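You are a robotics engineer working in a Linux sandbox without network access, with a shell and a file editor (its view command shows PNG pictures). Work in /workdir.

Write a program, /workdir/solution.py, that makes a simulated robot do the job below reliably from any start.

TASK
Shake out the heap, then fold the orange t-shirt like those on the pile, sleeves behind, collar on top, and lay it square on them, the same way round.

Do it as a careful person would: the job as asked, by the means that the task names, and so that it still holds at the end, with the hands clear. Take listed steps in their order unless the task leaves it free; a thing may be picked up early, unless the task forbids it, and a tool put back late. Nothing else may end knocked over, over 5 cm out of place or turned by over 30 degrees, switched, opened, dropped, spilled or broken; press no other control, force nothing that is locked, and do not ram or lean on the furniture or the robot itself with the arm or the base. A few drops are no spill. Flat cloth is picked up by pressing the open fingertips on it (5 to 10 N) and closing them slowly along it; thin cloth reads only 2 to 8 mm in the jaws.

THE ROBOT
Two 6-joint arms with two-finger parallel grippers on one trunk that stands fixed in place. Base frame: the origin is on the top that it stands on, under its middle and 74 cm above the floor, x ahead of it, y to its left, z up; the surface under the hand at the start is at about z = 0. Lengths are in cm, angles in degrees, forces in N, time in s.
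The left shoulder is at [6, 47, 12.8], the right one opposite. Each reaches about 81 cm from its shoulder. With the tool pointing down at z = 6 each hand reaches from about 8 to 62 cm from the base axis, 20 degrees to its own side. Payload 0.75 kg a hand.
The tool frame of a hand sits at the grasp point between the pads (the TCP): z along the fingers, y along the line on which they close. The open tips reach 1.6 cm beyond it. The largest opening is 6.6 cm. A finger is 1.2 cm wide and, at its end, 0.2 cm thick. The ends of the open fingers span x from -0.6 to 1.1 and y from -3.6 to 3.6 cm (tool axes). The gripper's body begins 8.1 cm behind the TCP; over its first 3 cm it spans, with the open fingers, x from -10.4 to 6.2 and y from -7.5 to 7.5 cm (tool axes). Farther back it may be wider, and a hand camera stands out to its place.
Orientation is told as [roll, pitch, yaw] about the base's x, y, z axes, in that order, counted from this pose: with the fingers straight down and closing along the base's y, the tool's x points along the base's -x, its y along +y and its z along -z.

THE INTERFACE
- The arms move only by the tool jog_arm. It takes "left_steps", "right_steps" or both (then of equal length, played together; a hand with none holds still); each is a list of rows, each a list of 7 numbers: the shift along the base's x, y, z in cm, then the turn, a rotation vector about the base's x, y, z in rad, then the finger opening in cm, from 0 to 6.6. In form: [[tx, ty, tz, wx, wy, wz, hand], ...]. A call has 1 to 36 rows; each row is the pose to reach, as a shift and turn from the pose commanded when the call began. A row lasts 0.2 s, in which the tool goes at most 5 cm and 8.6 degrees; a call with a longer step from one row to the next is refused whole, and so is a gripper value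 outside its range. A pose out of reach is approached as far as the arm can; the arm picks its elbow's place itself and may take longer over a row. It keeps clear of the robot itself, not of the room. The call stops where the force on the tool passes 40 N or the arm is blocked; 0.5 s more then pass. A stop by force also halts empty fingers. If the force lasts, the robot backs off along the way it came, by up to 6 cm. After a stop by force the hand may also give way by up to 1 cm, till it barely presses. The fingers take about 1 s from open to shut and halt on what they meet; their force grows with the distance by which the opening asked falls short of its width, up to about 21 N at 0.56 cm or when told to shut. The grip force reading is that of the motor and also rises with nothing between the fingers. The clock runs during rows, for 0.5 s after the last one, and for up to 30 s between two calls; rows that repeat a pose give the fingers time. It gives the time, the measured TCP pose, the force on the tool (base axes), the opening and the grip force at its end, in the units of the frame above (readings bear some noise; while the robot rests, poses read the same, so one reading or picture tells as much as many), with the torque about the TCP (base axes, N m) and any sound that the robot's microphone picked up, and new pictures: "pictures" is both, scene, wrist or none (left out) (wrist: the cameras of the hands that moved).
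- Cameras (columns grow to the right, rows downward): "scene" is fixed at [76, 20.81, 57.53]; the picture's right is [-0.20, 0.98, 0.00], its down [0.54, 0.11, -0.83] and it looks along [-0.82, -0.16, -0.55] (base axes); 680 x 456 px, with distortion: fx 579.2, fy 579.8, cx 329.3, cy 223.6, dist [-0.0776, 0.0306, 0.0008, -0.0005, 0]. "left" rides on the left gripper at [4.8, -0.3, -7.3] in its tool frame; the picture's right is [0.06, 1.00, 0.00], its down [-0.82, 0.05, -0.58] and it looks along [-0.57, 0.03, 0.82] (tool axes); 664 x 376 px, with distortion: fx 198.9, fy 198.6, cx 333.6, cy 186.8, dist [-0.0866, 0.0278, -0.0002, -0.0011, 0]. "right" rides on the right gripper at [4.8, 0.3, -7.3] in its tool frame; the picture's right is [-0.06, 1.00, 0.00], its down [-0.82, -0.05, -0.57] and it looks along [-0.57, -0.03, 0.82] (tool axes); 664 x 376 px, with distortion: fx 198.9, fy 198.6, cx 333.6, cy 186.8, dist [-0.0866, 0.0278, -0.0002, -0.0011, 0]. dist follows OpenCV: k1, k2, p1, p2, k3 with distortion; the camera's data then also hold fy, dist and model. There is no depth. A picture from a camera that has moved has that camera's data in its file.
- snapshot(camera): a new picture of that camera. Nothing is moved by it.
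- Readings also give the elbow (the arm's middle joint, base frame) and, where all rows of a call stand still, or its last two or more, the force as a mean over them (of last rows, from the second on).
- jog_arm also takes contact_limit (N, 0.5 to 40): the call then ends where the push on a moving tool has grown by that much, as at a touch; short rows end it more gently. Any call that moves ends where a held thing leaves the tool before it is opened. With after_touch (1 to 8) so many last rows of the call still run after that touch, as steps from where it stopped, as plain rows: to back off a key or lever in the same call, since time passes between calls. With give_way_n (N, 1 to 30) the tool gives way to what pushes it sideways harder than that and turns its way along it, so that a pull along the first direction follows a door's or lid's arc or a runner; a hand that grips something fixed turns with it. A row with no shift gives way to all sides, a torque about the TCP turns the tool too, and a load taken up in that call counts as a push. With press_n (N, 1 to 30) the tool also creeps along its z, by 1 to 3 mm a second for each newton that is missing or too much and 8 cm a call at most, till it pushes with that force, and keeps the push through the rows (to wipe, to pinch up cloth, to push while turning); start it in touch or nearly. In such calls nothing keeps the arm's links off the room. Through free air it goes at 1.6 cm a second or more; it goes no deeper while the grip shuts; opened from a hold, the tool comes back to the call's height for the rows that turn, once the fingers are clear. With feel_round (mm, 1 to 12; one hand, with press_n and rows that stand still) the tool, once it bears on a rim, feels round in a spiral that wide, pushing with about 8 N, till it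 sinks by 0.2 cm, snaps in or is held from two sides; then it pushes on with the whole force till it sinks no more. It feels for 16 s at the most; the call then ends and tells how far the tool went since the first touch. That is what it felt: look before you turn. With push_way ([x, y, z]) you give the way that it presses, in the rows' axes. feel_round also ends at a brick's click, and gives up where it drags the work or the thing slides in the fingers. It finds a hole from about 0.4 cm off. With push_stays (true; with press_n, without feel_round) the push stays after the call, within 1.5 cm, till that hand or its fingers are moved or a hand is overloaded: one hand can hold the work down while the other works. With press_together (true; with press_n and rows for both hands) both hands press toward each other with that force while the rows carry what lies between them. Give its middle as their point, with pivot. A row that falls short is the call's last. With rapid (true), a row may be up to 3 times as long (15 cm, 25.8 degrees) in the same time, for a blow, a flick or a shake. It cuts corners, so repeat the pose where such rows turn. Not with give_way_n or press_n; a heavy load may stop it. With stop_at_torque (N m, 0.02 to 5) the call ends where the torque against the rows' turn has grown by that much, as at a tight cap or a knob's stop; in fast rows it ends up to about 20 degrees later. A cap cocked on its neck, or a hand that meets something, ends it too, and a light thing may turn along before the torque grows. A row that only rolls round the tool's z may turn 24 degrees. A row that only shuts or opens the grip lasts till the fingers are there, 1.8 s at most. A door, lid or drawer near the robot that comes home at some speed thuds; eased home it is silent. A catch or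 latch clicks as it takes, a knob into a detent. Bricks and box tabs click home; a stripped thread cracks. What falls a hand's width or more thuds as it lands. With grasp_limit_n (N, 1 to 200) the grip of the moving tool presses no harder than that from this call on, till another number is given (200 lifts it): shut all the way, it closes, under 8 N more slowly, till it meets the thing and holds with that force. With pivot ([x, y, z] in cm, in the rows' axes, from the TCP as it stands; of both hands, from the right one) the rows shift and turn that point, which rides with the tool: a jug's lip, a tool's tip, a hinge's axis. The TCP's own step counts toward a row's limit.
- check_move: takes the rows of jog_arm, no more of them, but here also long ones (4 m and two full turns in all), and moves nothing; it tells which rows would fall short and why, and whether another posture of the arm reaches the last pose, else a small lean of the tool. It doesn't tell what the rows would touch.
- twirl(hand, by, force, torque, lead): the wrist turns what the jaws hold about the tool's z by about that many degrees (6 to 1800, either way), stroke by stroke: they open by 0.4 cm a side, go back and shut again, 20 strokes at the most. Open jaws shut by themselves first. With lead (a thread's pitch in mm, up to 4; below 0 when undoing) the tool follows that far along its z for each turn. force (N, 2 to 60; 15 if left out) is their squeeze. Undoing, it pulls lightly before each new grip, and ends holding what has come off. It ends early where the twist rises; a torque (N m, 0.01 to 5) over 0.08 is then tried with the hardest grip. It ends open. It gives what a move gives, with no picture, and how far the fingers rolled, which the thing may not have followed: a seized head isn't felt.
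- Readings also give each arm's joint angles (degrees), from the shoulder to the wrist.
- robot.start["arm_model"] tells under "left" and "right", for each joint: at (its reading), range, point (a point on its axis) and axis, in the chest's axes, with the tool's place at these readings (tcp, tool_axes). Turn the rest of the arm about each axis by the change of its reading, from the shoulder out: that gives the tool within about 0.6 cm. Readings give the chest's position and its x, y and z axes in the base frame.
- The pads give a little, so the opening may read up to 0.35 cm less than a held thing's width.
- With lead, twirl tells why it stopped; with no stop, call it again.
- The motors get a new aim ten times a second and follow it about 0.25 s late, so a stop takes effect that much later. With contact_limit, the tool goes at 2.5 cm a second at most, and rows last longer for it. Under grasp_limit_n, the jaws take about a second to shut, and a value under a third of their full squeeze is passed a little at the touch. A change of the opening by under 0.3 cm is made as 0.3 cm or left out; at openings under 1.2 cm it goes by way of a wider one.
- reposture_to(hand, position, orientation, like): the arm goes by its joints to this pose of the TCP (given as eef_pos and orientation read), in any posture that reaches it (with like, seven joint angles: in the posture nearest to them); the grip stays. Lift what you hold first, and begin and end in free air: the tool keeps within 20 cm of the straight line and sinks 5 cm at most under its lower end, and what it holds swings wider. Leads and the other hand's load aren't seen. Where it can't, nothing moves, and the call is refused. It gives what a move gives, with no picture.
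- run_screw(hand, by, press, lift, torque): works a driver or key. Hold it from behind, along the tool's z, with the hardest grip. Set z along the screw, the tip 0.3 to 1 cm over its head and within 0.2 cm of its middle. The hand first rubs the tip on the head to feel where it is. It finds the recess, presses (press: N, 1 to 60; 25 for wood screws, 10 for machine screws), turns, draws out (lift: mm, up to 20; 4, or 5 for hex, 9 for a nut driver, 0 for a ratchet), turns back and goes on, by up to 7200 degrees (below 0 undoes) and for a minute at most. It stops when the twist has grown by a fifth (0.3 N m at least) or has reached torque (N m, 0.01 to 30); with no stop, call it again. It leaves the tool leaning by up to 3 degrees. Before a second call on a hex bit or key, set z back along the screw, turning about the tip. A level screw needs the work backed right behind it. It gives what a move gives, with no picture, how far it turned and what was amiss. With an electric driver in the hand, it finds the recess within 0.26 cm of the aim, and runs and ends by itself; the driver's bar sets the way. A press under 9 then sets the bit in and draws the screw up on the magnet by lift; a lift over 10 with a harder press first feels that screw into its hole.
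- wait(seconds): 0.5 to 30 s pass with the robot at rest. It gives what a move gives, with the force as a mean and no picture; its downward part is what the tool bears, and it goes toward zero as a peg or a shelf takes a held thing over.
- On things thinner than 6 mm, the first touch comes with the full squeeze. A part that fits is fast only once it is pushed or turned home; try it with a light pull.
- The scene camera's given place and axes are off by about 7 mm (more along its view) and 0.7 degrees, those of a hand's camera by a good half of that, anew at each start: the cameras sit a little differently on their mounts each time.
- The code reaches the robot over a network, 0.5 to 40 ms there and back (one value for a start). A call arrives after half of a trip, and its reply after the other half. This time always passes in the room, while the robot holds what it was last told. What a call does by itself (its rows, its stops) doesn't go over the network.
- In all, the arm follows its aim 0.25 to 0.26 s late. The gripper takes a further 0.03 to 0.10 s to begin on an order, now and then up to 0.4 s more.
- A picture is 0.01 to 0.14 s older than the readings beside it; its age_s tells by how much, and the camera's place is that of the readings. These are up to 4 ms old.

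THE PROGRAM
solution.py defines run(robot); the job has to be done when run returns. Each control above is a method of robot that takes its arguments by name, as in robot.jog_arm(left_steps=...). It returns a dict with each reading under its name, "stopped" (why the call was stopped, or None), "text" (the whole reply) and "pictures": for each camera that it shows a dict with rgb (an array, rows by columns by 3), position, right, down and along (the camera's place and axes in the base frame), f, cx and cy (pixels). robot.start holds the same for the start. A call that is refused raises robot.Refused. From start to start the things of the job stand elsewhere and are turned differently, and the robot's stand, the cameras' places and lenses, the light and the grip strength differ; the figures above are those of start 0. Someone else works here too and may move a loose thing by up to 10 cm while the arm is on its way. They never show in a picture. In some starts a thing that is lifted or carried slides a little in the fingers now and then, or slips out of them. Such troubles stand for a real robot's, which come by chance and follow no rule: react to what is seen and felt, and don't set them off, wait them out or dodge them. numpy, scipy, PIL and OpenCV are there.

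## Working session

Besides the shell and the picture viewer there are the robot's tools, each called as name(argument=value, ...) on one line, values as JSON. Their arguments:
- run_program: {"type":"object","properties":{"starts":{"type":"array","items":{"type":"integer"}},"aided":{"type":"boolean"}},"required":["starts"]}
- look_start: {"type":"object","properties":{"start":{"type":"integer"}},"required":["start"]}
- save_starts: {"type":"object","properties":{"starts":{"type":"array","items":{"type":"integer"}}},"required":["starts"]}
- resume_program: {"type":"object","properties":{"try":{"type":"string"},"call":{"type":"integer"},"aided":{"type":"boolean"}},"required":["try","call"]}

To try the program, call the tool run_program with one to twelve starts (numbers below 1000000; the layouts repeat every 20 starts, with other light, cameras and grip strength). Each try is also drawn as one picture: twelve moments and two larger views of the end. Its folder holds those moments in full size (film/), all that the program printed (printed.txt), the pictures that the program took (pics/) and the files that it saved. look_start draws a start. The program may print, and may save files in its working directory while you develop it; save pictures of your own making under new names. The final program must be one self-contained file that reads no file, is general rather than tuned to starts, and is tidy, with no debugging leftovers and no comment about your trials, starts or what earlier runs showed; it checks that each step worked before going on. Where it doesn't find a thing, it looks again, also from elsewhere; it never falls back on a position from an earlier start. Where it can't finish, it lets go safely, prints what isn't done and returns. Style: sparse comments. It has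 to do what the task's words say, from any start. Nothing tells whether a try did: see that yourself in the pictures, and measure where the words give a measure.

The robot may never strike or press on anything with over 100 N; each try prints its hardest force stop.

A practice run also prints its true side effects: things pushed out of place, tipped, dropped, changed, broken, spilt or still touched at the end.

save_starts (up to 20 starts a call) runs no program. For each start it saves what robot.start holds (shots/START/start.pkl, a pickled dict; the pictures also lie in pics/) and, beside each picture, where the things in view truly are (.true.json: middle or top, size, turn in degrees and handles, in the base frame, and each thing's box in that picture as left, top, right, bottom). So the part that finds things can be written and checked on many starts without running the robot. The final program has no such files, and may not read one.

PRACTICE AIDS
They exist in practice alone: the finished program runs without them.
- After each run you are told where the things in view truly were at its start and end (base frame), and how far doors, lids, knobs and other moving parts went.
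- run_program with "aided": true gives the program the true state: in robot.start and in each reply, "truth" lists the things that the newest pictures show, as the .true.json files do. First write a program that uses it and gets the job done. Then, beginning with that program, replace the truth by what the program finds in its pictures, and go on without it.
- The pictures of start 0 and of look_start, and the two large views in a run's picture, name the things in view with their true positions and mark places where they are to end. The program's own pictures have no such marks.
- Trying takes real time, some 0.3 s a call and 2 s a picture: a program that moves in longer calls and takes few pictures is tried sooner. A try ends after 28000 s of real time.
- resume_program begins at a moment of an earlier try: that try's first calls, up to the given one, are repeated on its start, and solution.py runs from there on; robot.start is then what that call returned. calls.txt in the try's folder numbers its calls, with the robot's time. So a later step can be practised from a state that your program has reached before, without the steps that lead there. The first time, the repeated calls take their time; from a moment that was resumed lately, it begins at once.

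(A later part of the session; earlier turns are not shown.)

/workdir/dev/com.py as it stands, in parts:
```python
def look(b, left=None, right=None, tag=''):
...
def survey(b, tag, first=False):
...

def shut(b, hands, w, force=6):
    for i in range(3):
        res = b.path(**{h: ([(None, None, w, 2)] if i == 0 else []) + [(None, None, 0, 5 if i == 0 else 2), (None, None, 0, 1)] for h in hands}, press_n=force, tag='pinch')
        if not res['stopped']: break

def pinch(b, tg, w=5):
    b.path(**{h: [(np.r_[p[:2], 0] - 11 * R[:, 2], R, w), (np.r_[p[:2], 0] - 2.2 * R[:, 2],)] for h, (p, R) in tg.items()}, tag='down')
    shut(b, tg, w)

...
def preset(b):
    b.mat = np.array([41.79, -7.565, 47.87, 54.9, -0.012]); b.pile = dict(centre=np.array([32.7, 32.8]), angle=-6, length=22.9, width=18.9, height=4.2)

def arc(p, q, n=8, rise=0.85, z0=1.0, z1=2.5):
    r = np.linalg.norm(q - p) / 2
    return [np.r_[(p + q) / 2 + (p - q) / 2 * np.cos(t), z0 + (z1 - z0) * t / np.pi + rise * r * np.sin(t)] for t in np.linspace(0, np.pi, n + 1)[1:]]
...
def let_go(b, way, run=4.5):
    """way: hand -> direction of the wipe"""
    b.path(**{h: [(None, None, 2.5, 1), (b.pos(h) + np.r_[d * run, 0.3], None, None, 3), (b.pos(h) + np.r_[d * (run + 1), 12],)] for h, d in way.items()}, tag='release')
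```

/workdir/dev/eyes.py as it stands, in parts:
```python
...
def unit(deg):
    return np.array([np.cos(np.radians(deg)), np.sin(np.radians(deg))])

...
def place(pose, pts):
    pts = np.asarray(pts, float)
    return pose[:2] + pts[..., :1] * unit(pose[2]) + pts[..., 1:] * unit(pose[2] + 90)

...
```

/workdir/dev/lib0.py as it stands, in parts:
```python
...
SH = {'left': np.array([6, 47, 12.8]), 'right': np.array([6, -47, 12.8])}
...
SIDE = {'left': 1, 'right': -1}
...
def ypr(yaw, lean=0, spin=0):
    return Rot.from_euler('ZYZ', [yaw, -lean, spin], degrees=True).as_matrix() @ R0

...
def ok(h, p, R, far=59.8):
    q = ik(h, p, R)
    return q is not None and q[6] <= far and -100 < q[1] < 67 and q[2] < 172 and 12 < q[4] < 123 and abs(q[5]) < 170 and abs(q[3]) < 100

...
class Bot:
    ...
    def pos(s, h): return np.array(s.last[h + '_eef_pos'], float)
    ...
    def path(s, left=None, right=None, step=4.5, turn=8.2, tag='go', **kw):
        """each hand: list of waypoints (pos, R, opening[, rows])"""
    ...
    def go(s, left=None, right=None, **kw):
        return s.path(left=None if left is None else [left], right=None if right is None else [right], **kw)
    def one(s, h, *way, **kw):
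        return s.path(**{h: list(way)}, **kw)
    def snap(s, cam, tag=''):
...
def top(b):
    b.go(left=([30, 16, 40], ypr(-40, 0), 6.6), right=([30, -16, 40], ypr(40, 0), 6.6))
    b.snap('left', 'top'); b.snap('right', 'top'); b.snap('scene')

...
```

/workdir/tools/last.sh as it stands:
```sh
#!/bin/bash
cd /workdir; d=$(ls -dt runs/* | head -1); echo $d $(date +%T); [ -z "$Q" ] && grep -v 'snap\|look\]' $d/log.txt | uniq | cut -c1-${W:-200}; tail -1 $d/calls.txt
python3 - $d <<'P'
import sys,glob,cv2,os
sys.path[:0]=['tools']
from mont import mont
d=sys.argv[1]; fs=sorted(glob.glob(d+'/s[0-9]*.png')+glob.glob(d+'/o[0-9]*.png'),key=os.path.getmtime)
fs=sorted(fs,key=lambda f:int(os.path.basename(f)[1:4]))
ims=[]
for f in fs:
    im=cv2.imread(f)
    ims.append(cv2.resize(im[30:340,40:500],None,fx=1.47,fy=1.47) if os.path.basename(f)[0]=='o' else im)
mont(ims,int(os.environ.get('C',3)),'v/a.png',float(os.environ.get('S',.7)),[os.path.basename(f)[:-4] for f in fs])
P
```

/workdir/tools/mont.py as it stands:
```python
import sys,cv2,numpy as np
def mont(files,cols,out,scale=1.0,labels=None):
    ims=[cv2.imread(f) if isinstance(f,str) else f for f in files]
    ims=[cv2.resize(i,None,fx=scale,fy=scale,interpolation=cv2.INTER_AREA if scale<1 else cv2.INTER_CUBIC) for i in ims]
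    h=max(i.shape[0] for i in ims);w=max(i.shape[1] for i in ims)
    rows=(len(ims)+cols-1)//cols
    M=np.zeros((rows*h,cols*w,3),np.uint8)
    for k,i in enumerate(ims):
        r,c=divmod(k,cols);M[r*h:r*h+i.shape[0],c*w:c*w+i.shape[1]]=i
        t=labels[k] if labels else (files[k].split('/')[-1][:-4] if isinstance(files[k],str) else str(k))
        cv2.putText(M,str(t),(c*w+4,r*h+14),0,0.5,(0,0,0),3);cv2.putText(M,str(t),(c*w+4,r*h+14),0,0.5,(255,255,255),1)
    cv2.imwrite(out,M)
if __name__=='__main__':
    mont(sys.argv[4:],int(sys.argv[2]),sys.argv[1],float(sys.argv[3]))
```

```bash
cd /workdir && W=330 C=3 S=.75 tools/last.sh | cut -c1-330 | grep -v TRUTH
```

```text
runs/018_start3 11:28:01
#1 [go] t=217.9 real=2  l [32.31, 11.42, 19.58] [0.0, -0.1, -0.6] F[5.7, -7.2, 1.3] w 3.96/0.0 | r [30.24, -34.49, 25.0] [0.4, 0.5, 0.1] F[4.2, 2.8, 3.1] w 3.96/0.0
{'stopped': None, 'text': "left hand would fall short: row 15, 16, 17, 18, 19, 20, 21 (row 15: the arm would meet the robot's body; short by 0.9 cm and 0.0 degrees; no clear posture reaches the last pose from here; it does with the tool turned by [-21.0, 21.0, -1.0] degrees about the base axes)", 'left hand would fall short': "r
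0 0 2 ['12', '13', '14', '16', '17', '18', '-', '-']
0 0 35 ['12', '13', '14', '-', '-', '-', '-', '-']
-45 0 2 ['12', '13', '14', '15', '16', '17', '-', '-']
-45 0 35 ['12', '13', '14', '-', '-', '-', '-', '-']
-90 0 2 ['11', '12', '14', '15', '16', '17', '-', '-']
-90 0 35 ['11', '12', '14', '-', '-', '-', '-', '-']
-90 30 2 ['9', '10', '11', '12', '14', '15', '16', '17']
-90 30 35 ['9', '10', '11', '12', '14', '-', '-', '-']
-70 45 2 ['-', '-', '-', '-', '-', '-', '-', '21']
-70 45 35 ['13', '14', '15', '17', '18', '19', '20', '-']
#2 [down] t=220.9 real=31  l [45.55, 6.69, 3.37] [-0.7, -0.7, -0.6] F[0.8, -1.8, 2.1] w 3.06/0.0 | r [45.52, -14.36, 2.6] [-0.2, -0.5, -1.0] F[0.9, 0.6, 2.7] w 2.97/0.0
#3 [stroke] t=222.8 real=44  l [49.65, 6.12, 1.84] [-2.0, -1.6, -1.3] F[-10.7, 7.7, 6.2] w 3.06/0.1 | r [49.6, -13.99, 1.82] [0.0, -0.7, -0.4] F[-8.1, -4.9, 5.8] w 2.97/0.1
#4 [up] t=223.9 real=51  l [49.99, 6.56, 9.04] [-4.6, -4.4, -0.8] F[1.7, -1.1, -2.6] w 3.06/0.1 | r [50.05, -14.47, 9.53] [-1.4, 1.2, -1.2] F[1.7, 0.2, -2.2] w 2.97/0.0
      > left hand out of reach, approached as far as the arm can: row 9 (row 9: joint 5 at its end (1 is at the shoulder); short by 2.3 cm and 1.0 degrees)
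SURVEY flat area 1332.5200000000002 {'top_z': 2.8, 'own_corners': [[15.6, -18.8, 0.7], [15.2, 8.9, 1.9], [44.6, 18.3, 1.5], [47.4, -25.6, 2.2]], 'lies_open': 0.91, 'neck': [55.9, -2.2, 0.2]}
fit 0.7681161837094992 [35.99795517 -3.48515778  1.0412238 ]
#7 [down] t=230.5 real=66  l [17.58, 9.93, 3.15] [-0.9, -1.1, 0.6] F[0.1, -0.4, 2.3] w 3.96/0.1
#8 [pinch] t=238.0 real=124  l [17.68, 9.67, 1.73] [-1.5, -1.1, 0.7] F[0.1, -2.4, 8.4] w 0.44/4.8
#9 [go] t=240.1 real=140  l [17.82, 2.86, 3.92] [0.0, -0.7, 0.7] F[-2.0, 6.5, 0.3] w 0.24/22.0
#10 [release] t=242.4 real=154  l [17.91, -1.67, 14.3] [1.1, -0.5, 0.7] F[-0.8, -0.1, -2.9] w 2.55/0.1
#11 [go] t=244.1 real=159  l [32.41, 18.32, 23.09] [-1.4, 0.2, 0.4] F[5.3, -3.9, 1.4] w 2.55/0.2
#13 [down] t=246.6 real=164  r [18.03, -17.83, 2.59] [0.2, -0.4, 1.3] F[0.5, 0.8, 2.3] w 3.98/0.1
#14 [pinch] t=249.3 real=177  r [18.0, -17.68, 1.77] [0.4, -0.4, 1.2] F[0.2, -0.6, 6.9] w 0.22/21.6
#15 [go] t=251.4 real=187  r [18.12, -10.42, 4.74] [-0.6, 0.0, 1.1] F[-1.4, -3.4, 1.3] w 0.22/21.8
#16 [release] t=253.8 real=194  r [17.91, -5.83, 15.44] [-1.7, 0.2, 1.0] F[0.7, 0.5, -4.2] w 2.51/0.1
#17 [go] t=255.5 real=196  r [32.27, -25.4, 22.47] [0.5, 0.7, 0.2] F[0.9, 0.6, -3.5] w 2.51/0.1
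#19 [down] t=257.2 real=200  l [42.82, 16.07, 3.02] [-1.0, -0.5, 0.7] F[1.7, -1.2, 2.1] w 3.98/0.1
#20 [pinch] t=260.3 real=216  l [43.1, 16.04, 1.79] [-1.3, -0.9, 0.7] F[1.0, -0.6, 9.2] w 0.2/21.8
#21 [go] t=262.6 real=229  l [43.25, -2.75, 3.6] [-7.8, -5.5, 1.2] F[1.2, -2.0, 1.8] w 0.2/21.8
#22 [release] t=264.8 real=242  l [43.61, -8.49, 13.53] [-25.3, -15.9, 4.7] F[8.7, -13.3, 2.5] w 2.51/0.0
#23 [go] t=266.7 real=246  l [32.16, 17.86, 24.0] [-1.5, -0.9, -0.1] F[5.2, -4.8, 1.6] w 2.51/0.0
#25 [down] t=268.4 real=250  r [43.5, -23.01, 2.78] [1.0, -0.6, 0.9] F[0.4, 1.9, 2.7] w 3.96/0.1
#26 [pinch] t=276.1 real=299  r [43.71, -22.88, 1.83] [1.1, -1.3, 0.9] F[2.7, 1.8, 8.3] w 0.62/2.4
#27 [go] t=278.5 real=313  r [43.1, -4.08, 4.23] [0.2, 0.0, 1.1] F[-5.2, -6.7, 0.2] w 0.2/22.2
#28 [release] t=280.8 real=326  r [43.5, 1.59, 14.21] [11.4, -9.3, 0.1] F[8.0, 10.0, 1.0] w 2.51/0.0
#29 [go] t=282.7 real=332  r [31.87, -24.97, 24.14] [1.8, -0.9, 0.1] F[4.3, 3.2, 1.8] w 2.51/0.0
SURVEY sides area 845.6800000000002 {'top_z': 4.2, 'own_corners': [[16.7, -9.4, 1.5], [15.2, 2.2, 2.4], [41.1, 0.0, 0.8], [41.4, -7.7, 3.0]], 'lies_open': 0.58, 'neck': [55.6, -2.2, 0.2]}
163 285.8 s jog_arm
```

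View /workdir/v/a.png

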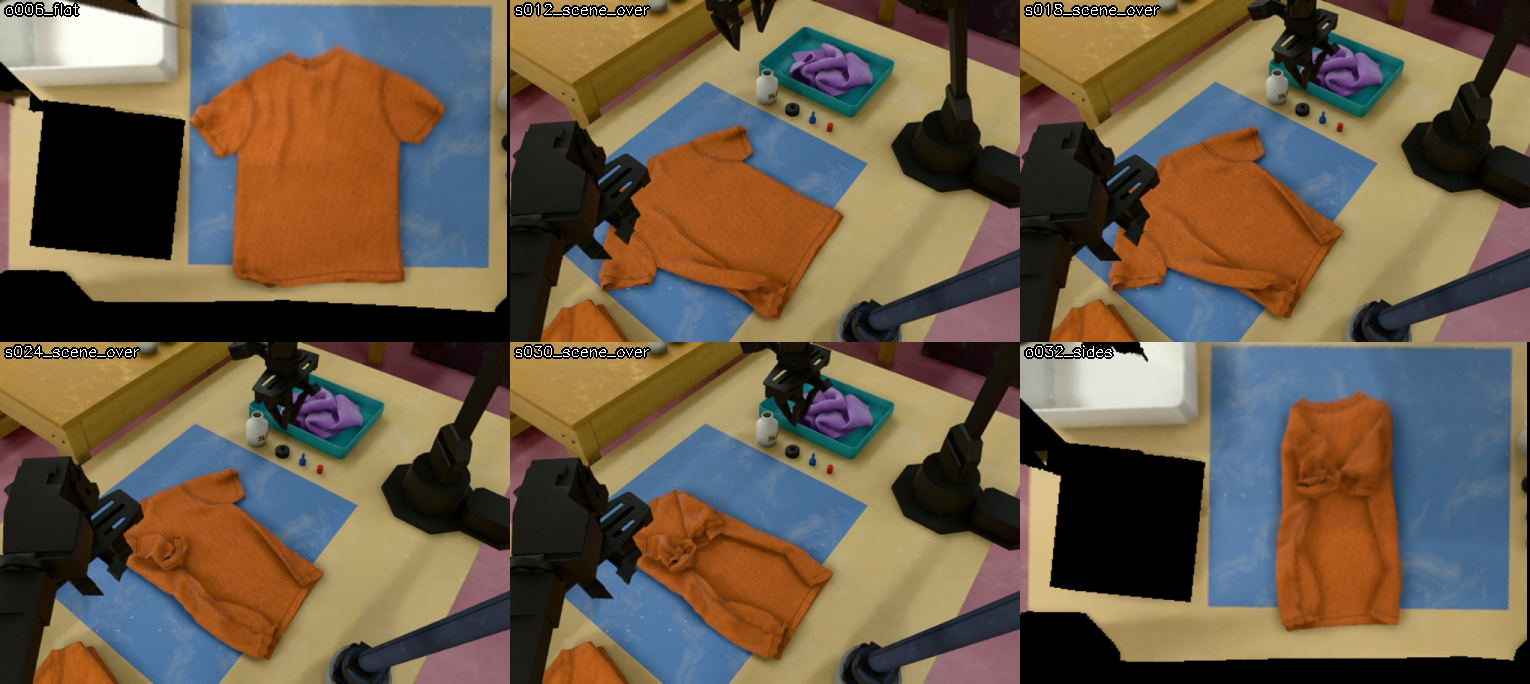

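```bash
cd /workdir
python - <<'E'
s=open('dev/lib0.py').read()
s=s.replace("return q is not None and q[6] <= far and","return q is not None and q[0] * SIDE[h] > -75.5 and q[6] <= far and")
open('dev/lib0.py','w').write(s)
E
cat > dev/e9.py <<'E'
def run(robot):
    b = Bot(robot); preset(b)
    pose = np.array([36, -3.4, 1.0])
    P = {h: place(pose, [15.5, SIDE[h] * 6.8]) for h in SH}
    R = {h: ypr(-75 * SIDE[h], 30) for h in SH}
    b.path(**{h: [(np.r_[P[h], 0] - 20 * R[h][:, 2], R[h], 4.5)] for h in SH})
    pinch(b, {h: (np.r_[P[h], 0], R[h]) for h in SH}, 4.5)
    b.snap('scene', 'pinch')
    way = {h: [(np.r_[place(pose, [a, SIDE[h] * 6.8]), z], ypr(-y * SIDE[h], l), 0) for a, z, y, l in ((16, 8, 70, 33), (17, 14, 65, 40), (14, 18, 65, 40), (6, 19, 70, 35), (-1, 16, 75, 33), (-7, 11, 80, 33), (-12, 5, 85, 33))] for h in SH}
    b.path(**way, step=3.5)
    b.snap('scene', 'over')
    let_go(b, {h: unit(180) for h in SH})
    b.path(**{h: [(b.pos(h) + [5, SIDE[h] * 8, 5],)] for h in SH})
    m, t = survey(b, 'half')
    b.snap('scene', 'end')
E
cat dev/lib0.py dev/vis.py dev/eyes.py dev/com.py dev/e9.py > solution.py
```

```text
(no output)
```

resume_program(try="018_start3", call=163, aided=true)

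```text
start 3: the program ran to its end; ended at 309 s after 11 calls; force stops 0; side effects: none; picture: runs/019_start3/film.png
truly, at the start (base frame, cm): orange t-shirt middle [28.8, -0.8, 3.2], its own corners (two of the hem, then the upper outer ends) [[29.7, 2.5, 0.1], [31.0, -3.3, 0.2], [30.9, -12.8, 0.1], [23.6, 3.8, 0.1]], the middle of its top edge [29.8, -2.5, 5.5], 19% lying open; folded orange t-shirt middle [32.7, 32.8, 3.1], turned -96.0 degrees; folded orange t-shirt middle [32.5, 31.4, 1.0], turned -99.0 degrees; nozzle cap middle [30.2, -38.8, 1.0], turned -90.0 degrees; trailer nozzle middle [35.0, -38.8, 1.7], turned -90.0 degrees; trailer lid middle [40.8, -38.8, 1.3], turned -90.0 degrees; slip trailer bottle middle [48.5, -38.8, 4.2], turned -90.0 degrees; shirt basket middle [61.6, 35.9, 3.0], turned -87.0 degrees
truly, at the end (base frame, cm): orange t-shirt middle [30.1, -3.4, 1.5], its own corners (two of the hem, then the upper outer ends) [[21.7, -9.1, 1.0], [19.9, 2.6, 1.8], [32.2, -2.1, 1.5], [29.5, -8.7, 0.5]], the middle of its top edge [24.2, 0.4, 4.1], 30% lying open; slip trailer bottle middle [48.5, -38.8, 4.2], turned -90.0 degrees; trailer lid middle [40.8, -38.8, 1.3], turned -90.0 degrees; trailer nozzle middle [35.0, -38.8, 1.7], turned -90.0 degrees; nozzle cap middle [30.2, -38.8, 1.0], turned -90.0 degrees; folded orange t-shirt middle [32.7, 32.8, 3.1], turned -96.0 degrees; folded orange t-shirt middle [32.5, 31.4, 1.0], turned -99.0 degrees; purple towel middle [40.4, -55.8, 2.4], its own corners [[32.3, -57.5, 0.7], [42.9, -48.2, 0.8], [54.0, -58.1, 0.7], [34.3, -66.0, 1.0]], 30% lying open
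```

```bash
cd /workdir && C=2 S=1 tools/last.sh
```

```text
runs/019_start3 11:37:57
#1 [go] t=288.9 real=4  l [48.71, 13.22, 17.17] [-0.8, -29.9, -75.1] F[1.2, -0.5, 2.1] w 4.44/0.0 | r [48.79, -19.68, 17.82] [0.7, -30.1, 75.4] F[1.1, 1.0, 3.2] w 4.44/0.0
#2 [down] t=290.4 real=9  l [51.01, 5.08, 2.13] [-0.4, -29.9, -75.0] F[-6.5, 4.7, 7.0] w 4.47/0.4 | r [51.33, -11.54, 2.44] [0.0, -30.4, 74.4] F[-5.5, -4.6, 11.2] w 4.47/0.5
#3 [pinch] t=296.9 real=61  l [51.17, 4.29, 1.99] [-0.1, -30.7, -74.9] F[-7.5, 4.6, 8.9] w 0.33/22.4 | r [51.16, -11.02, 2.47] [0.0, -30.7, 74.9] F[-4.3, -2.0, 8.7] w 0.22/22.1
   TRUTH {'centre': [37.5, -3.6, 0.9], 'top_z': 4.2, 'own_corners': [[18.0, -9.5, 1.5], [16.5, 2.0, 2.4], [42.6, -0.1, 0.8], [43.1, -7.7, 3.2]], 'lies_open': 0.55, 'neck': [56.4, -1.9, 0.2]}
#5 [go] t=301.1 real=95  l [24.01, 3.4, 4.53] [0.2, -32.4, -85.3] F[0.2, 0.1, 2.2] w 0.33/22.1 | r [24.56, -10.7, 4.79] [-0.3, -32.4, 85.1] F[0.6, -0.1, 2.4] w 0.2/22.4
   TRUTH {'centre': [30.2, -3.5, 1.6], 'top_z': 7.7, 'own_corners': [[22.1, -9.3, 1.6], [20.5, 2.4, 2.4], [32.1, -2.1, 1.5], [29.4, -8.7, 0.5]], 'lies_open': 0.3, 'neck': [28.8, -1.0, 6.6]}
#7 [release] t=303.2 real=112  l [18.65, 3.76, 14.92] [-0.2, -30.8, -85.0] F[0.2, -0.8, -3.0] w 2.53/0.0 | r [18.83, -11.0, 15.24] [0.5, -31.0, 84.4] F[0.4, 0.7, -3.9] w 2.51/0.0
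#8 [go] t=304.3 real=115  l [23.83, 11.14, 20.73] [0.2, -31.8, -85.1] F[2.7, -4.6, 1.2] w 2.53/0.0 | r [23.58, -18.85, 20.55] [0.7, -31.1, 84.5] F[0.4, 1.0, -2.5] w 2.51/0.1
SURVEY half area 429.68000000000006 {'top_z': 5.9, 'own_corners': [[21.7, -9.1, 1.0], [19.9, 2.6, 1.8], [32.2, -2.1, 1.5], [29.5, -8.7, 0.5]], 'lies_open': 0.3, 'neck': [24.2, 0.4, 4.1]}
   TRUTH {'centre': [30.1, -3.4, 1.5], 'top_z': 5.9, 'own_corners': [[21.7, -9.1, 1.0], [19.9, 2.6, 1.8], [32.2, -2.1, 1.5], [29.5, -8.7, 0.5]], 'lies_open': 0.3, 'neck': [24.2, 0.4, 4.1]}
174 309.2 s snapshot
```

View /workdir/v/a.png

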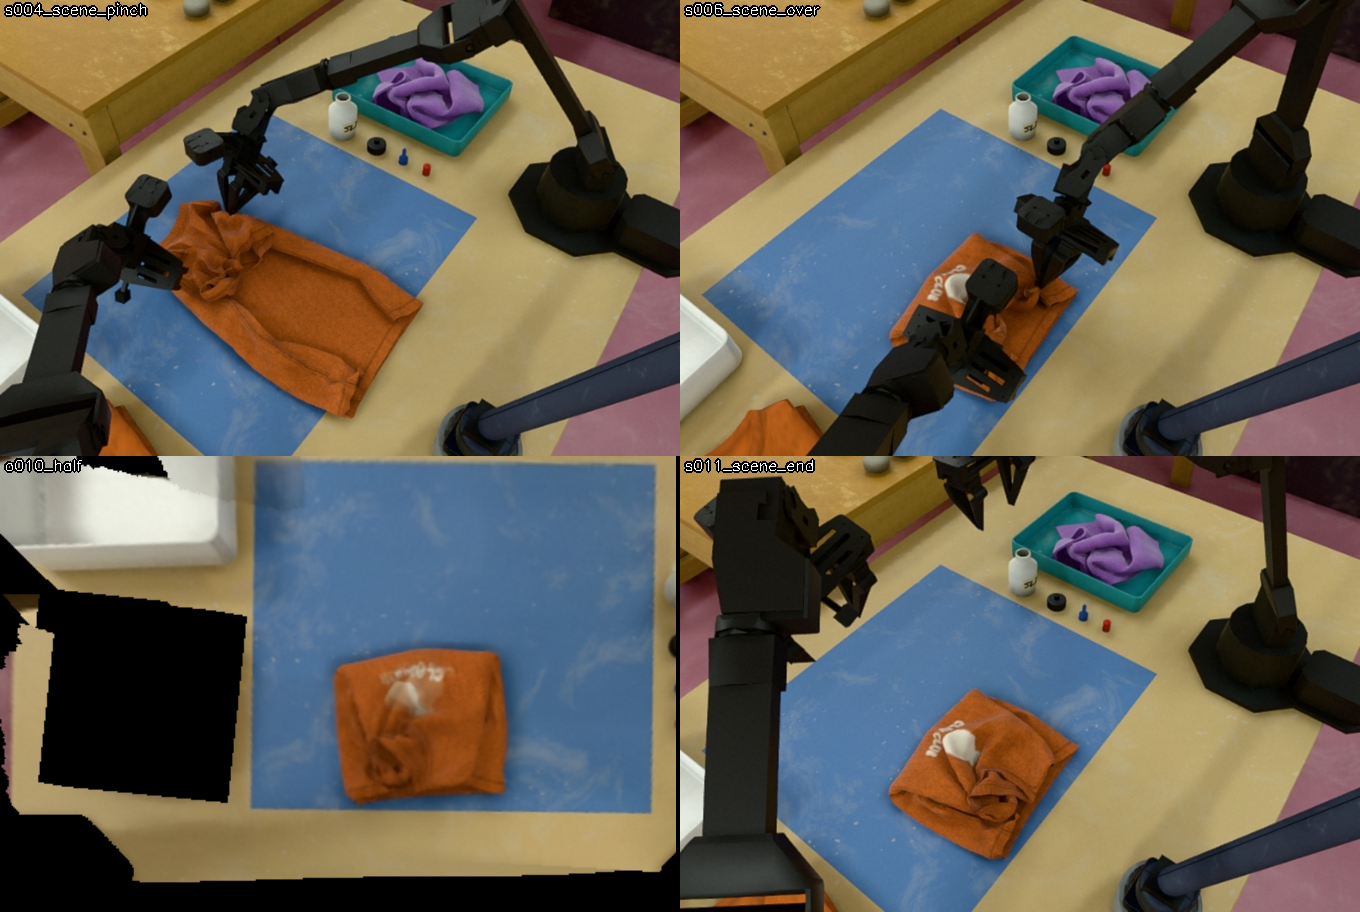

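```bash
cd /workdir && python - <<'E'
import sys,pickle,glob,cv2,numpy as np
sys.path[:0]=['tools']
from mont import mont
d='runs/018_start3/'
a=cv2.imread(d+'s024_scene_over.png')[160:440,150:430]
b=cv2.imread(d+'s030_scene_over.png')[160:440,150:430]
c=cv2.imread(d+'o032_sides.png')[70:300,210:440]
mont([cv2.resize(x,(560,560),interpolation=cv2.INTER_CUBIC) for x in (a,b,c)],3,'v/a.png',1)
E
```

```text
(no output)
```

View /workdir/v/a.png

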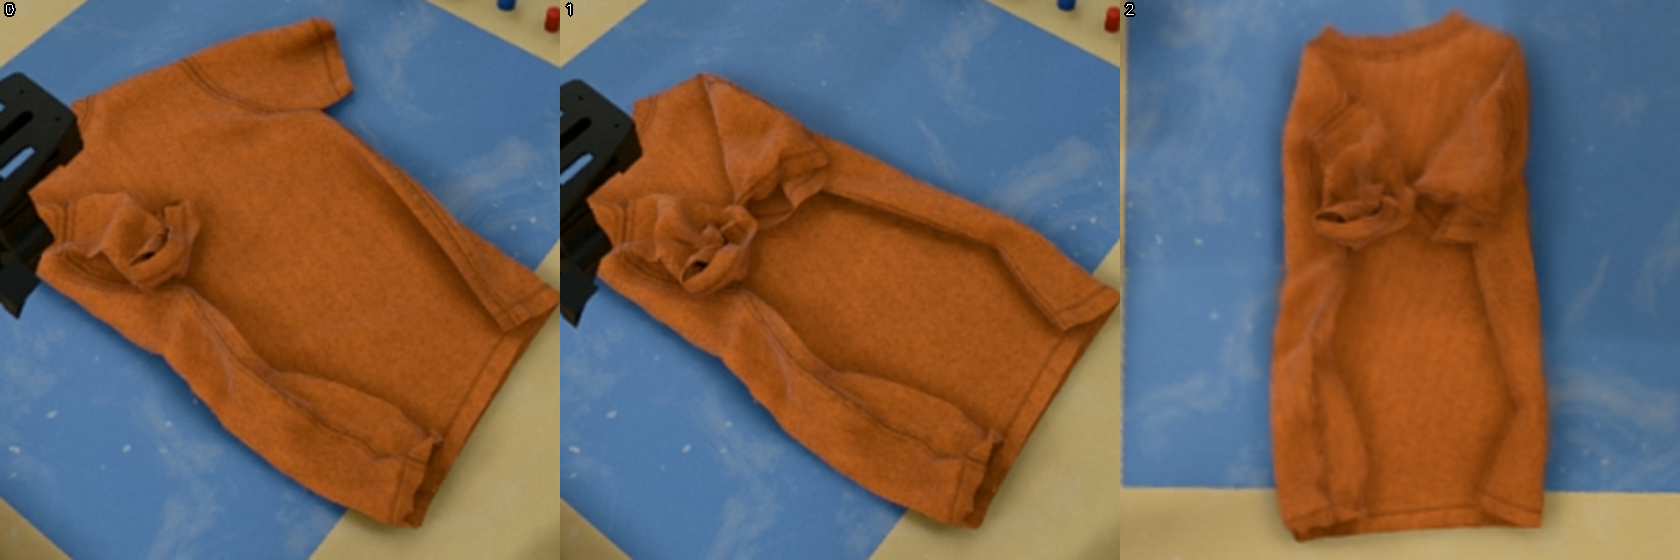

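```bash
cd /workdir && python - <<'E'
s=open('dev/com.py').read()
s=s.replace("press_n=force, tag='pinch')","press_n=force, grasp_limit_n=6, tag='pinch')").replace("def shut(b, hands, w, force=6)","def shut(b, hands, w, force=5)")
open('dev/com.py','w').write(s)
E
cat > dev/e9.py <<'E'
def run(robot):
    b = Bot(robot); preset(b)
    pose = np.array([36, -3.4, 1.0])
    P = {h: place(pose, [-20, SIDE[h] * 7.6]) for h in SH}
    R = {h: ypr(-85 * SIDE[h], 28) for h in SH}
    b.path(**{h: [(np.r_[P[h], 0] - 20 * R[h][:, 2], R[h], 4)] for h in SH})
    pinch(b, {h: (np.r_[P[h], 0], R[h]) for h in SH}, 4)
    b.snap('scene', 'pinch')
    way = {h: [(p, ypr(-(85 - 2 * i) * SIDE[h], 28), 0) for i, p in enumerate(arc(P[h], place(pose, [16, SIDE[h] * 7.6]), n=12, rise=0.8, z0=3.5, z1=4.5))] for h in SH}
    b.path(**way)
    b.snap('scene', 'over')
    let_go(b, {h: unit(0) for h in SH})
    b.path(**{h: [(b.pos(h) + [-5, SIDE[h] * 8, 5],)] for h in SH})
    m, t = survey(b, 'half')
    b.snap('scene', 'end')
E
cat dev/lib0.py dev/vis.py dev/eyes.py dev/com.py dev/e9.py > solution.py
```

```text
(no output)
```

resume_program(try="018_start3", call=163, aided=true)

```text
start 3: the program ran to its end; ended at 310 s after 11 calls; force stops 0; side effects: none; picture: runs/020_start3/film.png
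truly, at the start (base frame, cm): orange t-shirt middle [28.8, -0.8, 3.2], its own corners (two of the hem, then the upper outer ends) [[29.7, 2.5, 0.1], [31.0, -3.3, 0.2], [30.9, -12.8, 0.1], [23.6, 3.8, 0.1]], the middle of its top edge [29.8, -2.5, 5.5], 19% lying open; folded orange t-shirt middle [32.7, 32.8, 3.1], turned -96.0 degrees; folded orange t-shirt middle [32.5, 31.4, 1.0], turned -99.0 degrees; nozzle cap middle [30.2, -38.8, 1.0], turned -90.0 degrees; trailer nozzle middle [35.0, -38.8, 1.7], turned -90.0 degrees; trailer lid middle [40.8, -38.8, 1.3], turned -90.0 degrees; slip trailer bottle middle [48.5, -38.8, 4.2], turned -90.0 degrees; shirt basket middle [61.6, 35.9, 3.0], turned -87.0 degrees
truly, at the end (base frame, cm): orange t-shirt middle [43.6, -3.3, 1.4], its own corners (two of the hem, then the upper outer ends) [[54.5, -7.2, 1.3], [52.8, 3.7, 1.6], [40.9, 0.1, 0.7], [42.3, -7.2, 1.7]], the middle of its top edge [55.3, -2.4, 0.2], 29% lying open; slip trailer bottle middle [48.5, -38.8, 4.2], turned -90.0 degrees; trailer lid middle [40.8, -38.8, 1.3], turned -90.0 degrees; trailer nozzle middle [35.0, -38.8, 1.7], turned -90.0 degrees; nozzle cap middle [30.2, -38.8, 1.0], turned -90.0 degrees; folded orange t-shirt middle [32.7, 32.8, 3.1], turned -96.0 degrees; folded orange t-shirt middle [32.5, 31.4, 1.0], turned -99.0 degrees; purple towel middle [40.4, -55.8, 2.4], its own corners [[32.3, -57.5, 0.7], [42.9, -48.2, 0.8], [54.0, -58.1, 0.7], [34.3, -66.0, 1.0]], 30% lying open; teal tray middle [42.0, -56.5, 2.0], turned 0.0 degrees
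```

```bash
cd /workdir && C=2 S=.9 tools/last.sh
```

```text
runs/020_start3 11:42:13
#1 [go] t=288.6 real=2  l [15.23, 13.07, 17.38] [-0.8, -26.9, -85.1] F[2.1, -5.0, 0.7] w 3.96/0.0 | r [15.44, -20.94, 18.08] [0.8, -27.3, 85.0] F[2.6, 4.2, 2.4] w 4.05/0.0
#2 [down] t=290.1 real=4  l [15.27, 5.7, 1.75] [0.2, -28.0, -85.5] F[-1.3, 3.6, 1.4] w 3.96/0.0 | r [15.65, -12.82, 2.31] [-0.3, -28.5, 85.7] F[-1.0, -4.6, 7.2] w 4.05/0.0
#3 [pinch] t=294.2 real=22  l [15.7, 4.81, 1.65] [0.5, -29.2, -85.0] F[-0.4, 4.5, 7.9] w 0.48/6.1 | r [15.89, -12.34, 2.31] [-0.6, -29.2, 85.4] F[-0.1, -4.3, 7.5] w 0.55/6.1
   TRUTH {'centre': [35.4, -3.7, 0.8], 'top_z': 4.2, 'own_corners': [[15.4, -9.6, 2.0], [14.9, 1.4, 2.6], [40.8, 0.1, 0.8], [40.9, -7.7, 2.9]], 'lies_open': 0.56, 'neck': [55.3, -2.5, 0.2]}
#5 [go] t=298.2 real=39  l [51.14, 4.22, 3.86] [-0.4, -27.6, -63.7] F[0.1, 0.2, 2.0] w 0.33/7.5 | r [51.56, -10.6, 4.02] [0.6, -26.9, 63.5] F[-3.4, -2.2, 1.5] w 0.46/4.7
   TRUTH {'centre': [43.7, -3.3, 1.5], 'top_z': 4.8, 'own_corners': [[52.7, -7.6, 3.9], [52.2, 3.8, 2.6], [40.9, 0.1, 0.7], [42.4, -7.3, 1.8]], 'lies_open': 0.29, 'neck': [55.3, -2.5, 0.2]}
#7 [release] t=304.9 real=72  l [56.88, 4.2, 13.1] [0.7, -30.0, -63.9] F[1.1, -1.3, -2.5] w 2.53/0.0 | r [57.23, -10.5, 15.47] [0.6, -27.1, 63.2] F[-10.1, -5.8, -2.7] w 2.46/0.0
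#8 [go] t=306.0 real=73  l [52.46, 12.09, 19.37] [1.1, -31.1, -63.8] F[8.5, -5.1, 2.6] w 2.53/0.0 | r [52.69, -18.46, 19.47] [1.3, -26.0, 62.7] F[8.7, 4.2, 2.8] w 2.46/0.1
      > left hand out of reach, approached as far as the arm can: row 9 (row 9: joint 5 at its end (1 is at the shoulder); short by 2.0 cm and 4.0 degrees)
SURVEY half area 404.12000000000006 {'top_z': 4.7, 'own_corners': [[54.5, -7.2, 1.3], [52.8, 3.7, 1.6], [40.9, 0.1, 0.7], [42.3, -7.2, 1.7]], 'lies_open': 0.29, 'neck': [55.3, -2.4, 0.2]}
   TRUTH {'centre': [43.6, -3.3, 1.4], 'top_z': 4.7, 'own_corners': [[54.5, -7.2, 1.3], [52.8, 3.7, 1.6], [40.9, 0.1, 0.7], [42.3, -7.2, 1.7]], 'lies_open': 0.29, 'neck': [55.3, -2.4, 0.2]}
174 310.4 s snapshot
```

View /workdir/v/a.png

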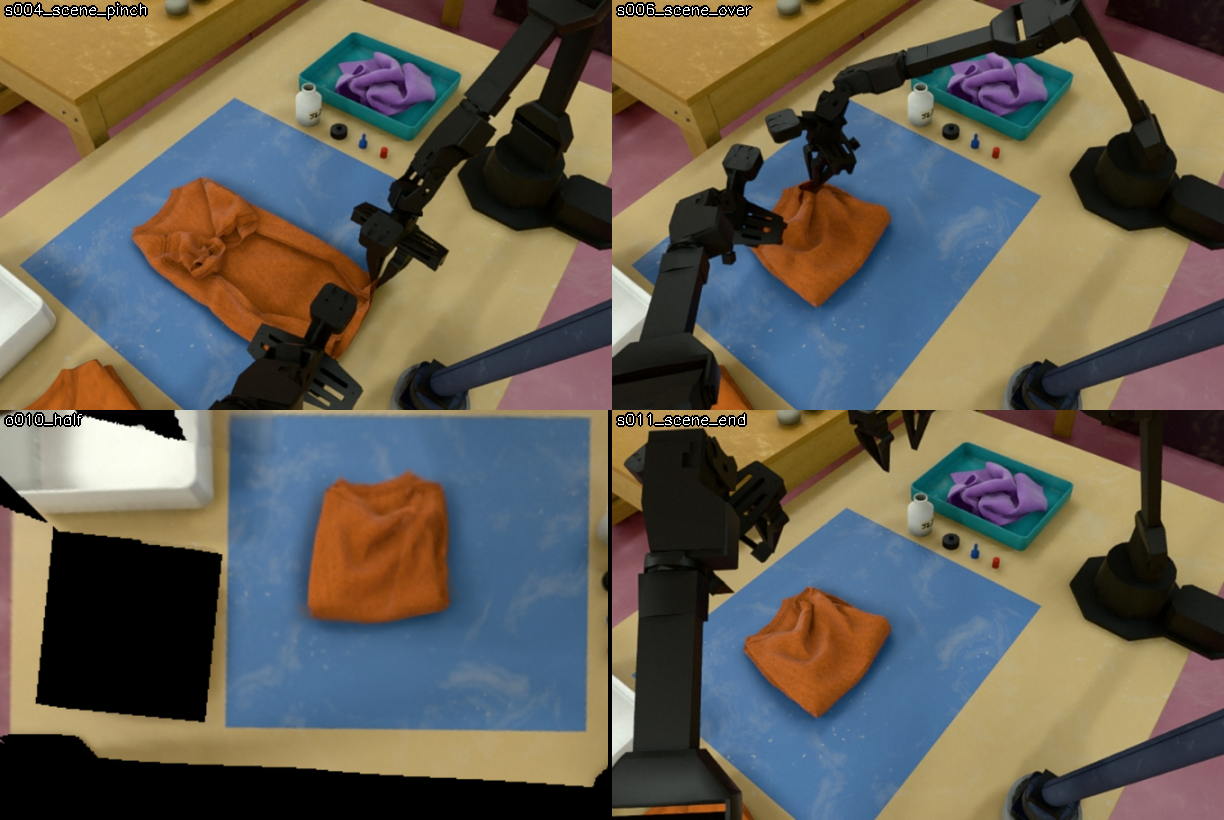

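```bash
cd /workdir
cat > dev/e9.py <<'E'
def run(robot):
    b = Bot(robot); preset(b)
    h = 'left'
    q = np.array([35.3, -3.5]); R = ypr(-90, 0)
    b.path(left=[(np.r_[q, 18], R, 5)], right=[([25, -35, 30], ypr(0))])
    pinch(b, {h: (np.r_[q, 1.0], R)}, 5)
    b.snap('scene', 'pinch')
    b.one(h, ([34, -3.5, 7], None, 0), ([33, -3.5, 15],), step=3)
    b.snap('scene', 'half')
    b.one(h, ([22, -3.5, 28], ypr(-90, 12)), (None, None, None, 3), step=3)
    b.snap('scene', 'up')
    vs = look(b, right=([45, -22, 22], ypr(100, 40), 6.6))
    cv2.imwrite('s%03d_hand.png' % b.calls, vs[0].rgb[..., ::-1])
    b.go(right=([25, -35, 30], ypr(0)))
    b.one(h, ([26, -3.5, 21],), ([34, -3.5, 14],), ([46, -3.5, 4.5], ypr(-90, 20)), step=3)
    b.snap('scene', 'laid')
    let_go(b, {h: unit(0)}, 3)
    m, t = survey(b, 'flipped')
    b.snap('scene', 'end')
E
cat dev/lib0.py dev/vis.py dev/eyes.py dev/com.py dev/e9.py > solution.py
```

```text
(no output)
```

resume_program(try="020_start3", call=174, aided=true)

```text
start 3: the program ran to its end; ended at 341 s after 16 calls; force stops 0; side effects: none; picture: runs/021_start3/film.png
truly, at the start (base frame, cm): orange t-shirt middle [28.8, -0.8, 3.2], its own corners (two of the hem, then the upper outer ends) [[29.7, 2.5, 0.1], [31.0, -3.3, 0.2], [30.9, -12.8, 0.1], [23.6, 3.8, 0.1]], the middle of its top edge [29.8, -2.5, 5.5], 19% lying open; folded orange t-shirt middle [32.7, 32.8, 3.1], turned -96.0 degrees; folded orange t-shirt middle [32.5, 31.4, 1.0], turned -99.0 degrees; nozzle cap middle [30.2, -38.8, 1.0], turned -90.0 degrees; trailer nozzle middle [35.0, -38.8, 1.7], turned -90.0 degrees; trailer lid middle [40.8, -38.8, 1.3], turned -90.0 degrees; slip trailer bottle middle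 [48.5, -38.8, 4.2], turned -90.0 degrees; shirt basket middle [61.6, 35.9, 3.0], turned -87.0 degrees
truly, at the end (base frame, cm): orange t-shirt middle [34.8, -3.6, 2.2], its own corners (two of the hem, then the upper outer ends) [[30.6, -11.4, 0.8], [32.6, 0.6, 0.2], [23.0, 2.3, 1.2], [33.1, -10.4, 2.0]], the middle of its top edge [30.9, -5.5, 0.2], 25% lying open; slip trailer bottle middle [48.5, -38.8, 4.2], turned -90.0 degrees; trailer lid middle [40.8, -38.8, 1.3], turned -90.0 degrees; trailer nozzle middle [35.0, -38.8, 1.7], turned -90.0 degrees; nozzle cap middle [30.2, -38.8, 1.0], turned -90.0 degrees; folded orange t-shirt middle [32.7, 32.8, 3.1], turned -96.0 degrees; folded orange t-shirt middle [32.5, 31.4, 1.0], turned -99.0 degrees; purple towel middle [40.4, -55.8, 2.4], its own corners [[32.3, -57.5, 0.7], [42.9, -48.2, 0.8], [54.0, -58.1, 0.7], [34.3, -66.0, 1.0]], 30% lying open
```

```bash
cd /workdir && C=3 S=.75 tools/last.sh
```

```text
runs/021_start3 11:49:24
#1 [go] t=313.9 real=5  l [34.85, -3.42, 18.08] [4.4, -10.0, -90.7] F[1.0, -1.3, 2.2] w 5.06/0.0 | r [25.21, -34.68, 30.1] [0.3, -0.1, 0.1] F[3.2, 2.4, 2.0] w 6.6/0.0
#2 [down] t=315.3 real=9  l [35.34, -3.12, 2.28] [0.2, 0.1, -90.0] F[-4.1, 7.4, 0.4] w 5.06/0.0
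#3 [pinch] t=319.6 real=46  l [36.01, -3.0, 1.8] [1.0, -0.2, -89.6] F[1.5, 1.3, 5.9] w 1.45/3.1
   TRUTH {'centre': [43.0, -3.2, 1.4], 'top_z': 4.5, 'own_corners': [[53.6, -7.3, 1.3], [52.2, 3.8, 1.8], [40.5, 0.2, 0.7], [41.4, -6.9, 1.5]], 'lies_open': 0.28, 'neck': [54.9, -2.6, 0.2]}
#5 [go] t=321.6 real=65  l [32.43, -3.66, 12.97] [1.4, -1.5, -90.2] F[-2.1, 2.0, -4.0] w 0.4/7.5
   TRUTH {'centre': [37.0, -4.0, 4.4], 'top_z': 13.2, 'own_corners': [[46.2, -7.9, 0.8], [44.5, 3.3, 1.7], [34.6, -1.0, 4.4], [36.4, -7.8, 5.7]], 'lies_open': 0.24, 'neck': [47.5, -3.2, 0.2]}
#7 [go] t=324.2 real=87  l [22.19, -3.93, 28.63] [0.8, -13.2, -89.7] F[-1.5, 2.9, -4.2] w 0.4/7.4
   TRUTH {'centre': [21.8, -4.6, 15.6], 'top_z': 29.1, 'own_corners': [[22.9, -11.0, 7.3], [25.6, -0.2, 7.0], [19.5, 0.2, 2.6], [21.6, -7.9, 19.2]], 'lies_open': 0.13, 'neck': [27.9, -8.3, 6.7]}
#10 [go] t=330.6 real=128  r [25.63, -34.96, 30.09] [-1.3, 0.6, 0.8] F[1.1, 0.3, -2.5] w 6.6/0.0
#11 [go] t=333.8 real=150  l [45.57, -2.9, 4.91] [-0.1, -21.0, -90.0] F[-8.4, 9.3, 0.2] w 0.4/7.6
   TRUTH {'centre': [34.9, -3.6, 2.3], 'top_z': 6.0, 'own_corners': [[30.6, -11.4, 0.9], [32.6, 0.6, 0.2], [23.2, 2.2, 1.6], [33.2, -10.4, 2.0]], 'lies_open': 0.25, 'neck': [30.9, -5.5, 0.2]}
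#13 [release] t=336.4 real=170  l [49.64, -3.24, 14.66] [10.4, -31.6, -94.9] F[1.8, -1.6, -3.0] w 2.51/0.0
      > left hand out of reach, approached as far as the arm can: row 11 (row 11: joint 5 at its end (1 is at the shoulder); short by 3.1 cm and 8.0 degrees)
SURVEY flipped area 350.1600000000001 {'top_z': 6.0, 'own_corners': [[30.6, -11.4, 0.8], [32.6, 0.6, 0.2], [23.0, 2.3, 1.2], [33.1, -10.4, 2.0]], 'lies_open': 0.25, 'neck': [30.9, -5.5, 0.2]}
   TRUTH {'centre': [34.8, -3.6, 2.2], 'top_z': 6.0, 'own_corners': [[30.6, -11.4, 0.8], [32.6, 0.6, 0.2], [23.0, 2.3, 1.2], [33.1, -10.4, 2.0]], 'lies_open': 0.25, 'neck': [30.9, -5.5, 0.2]}
190 340.9 s snapshot
```

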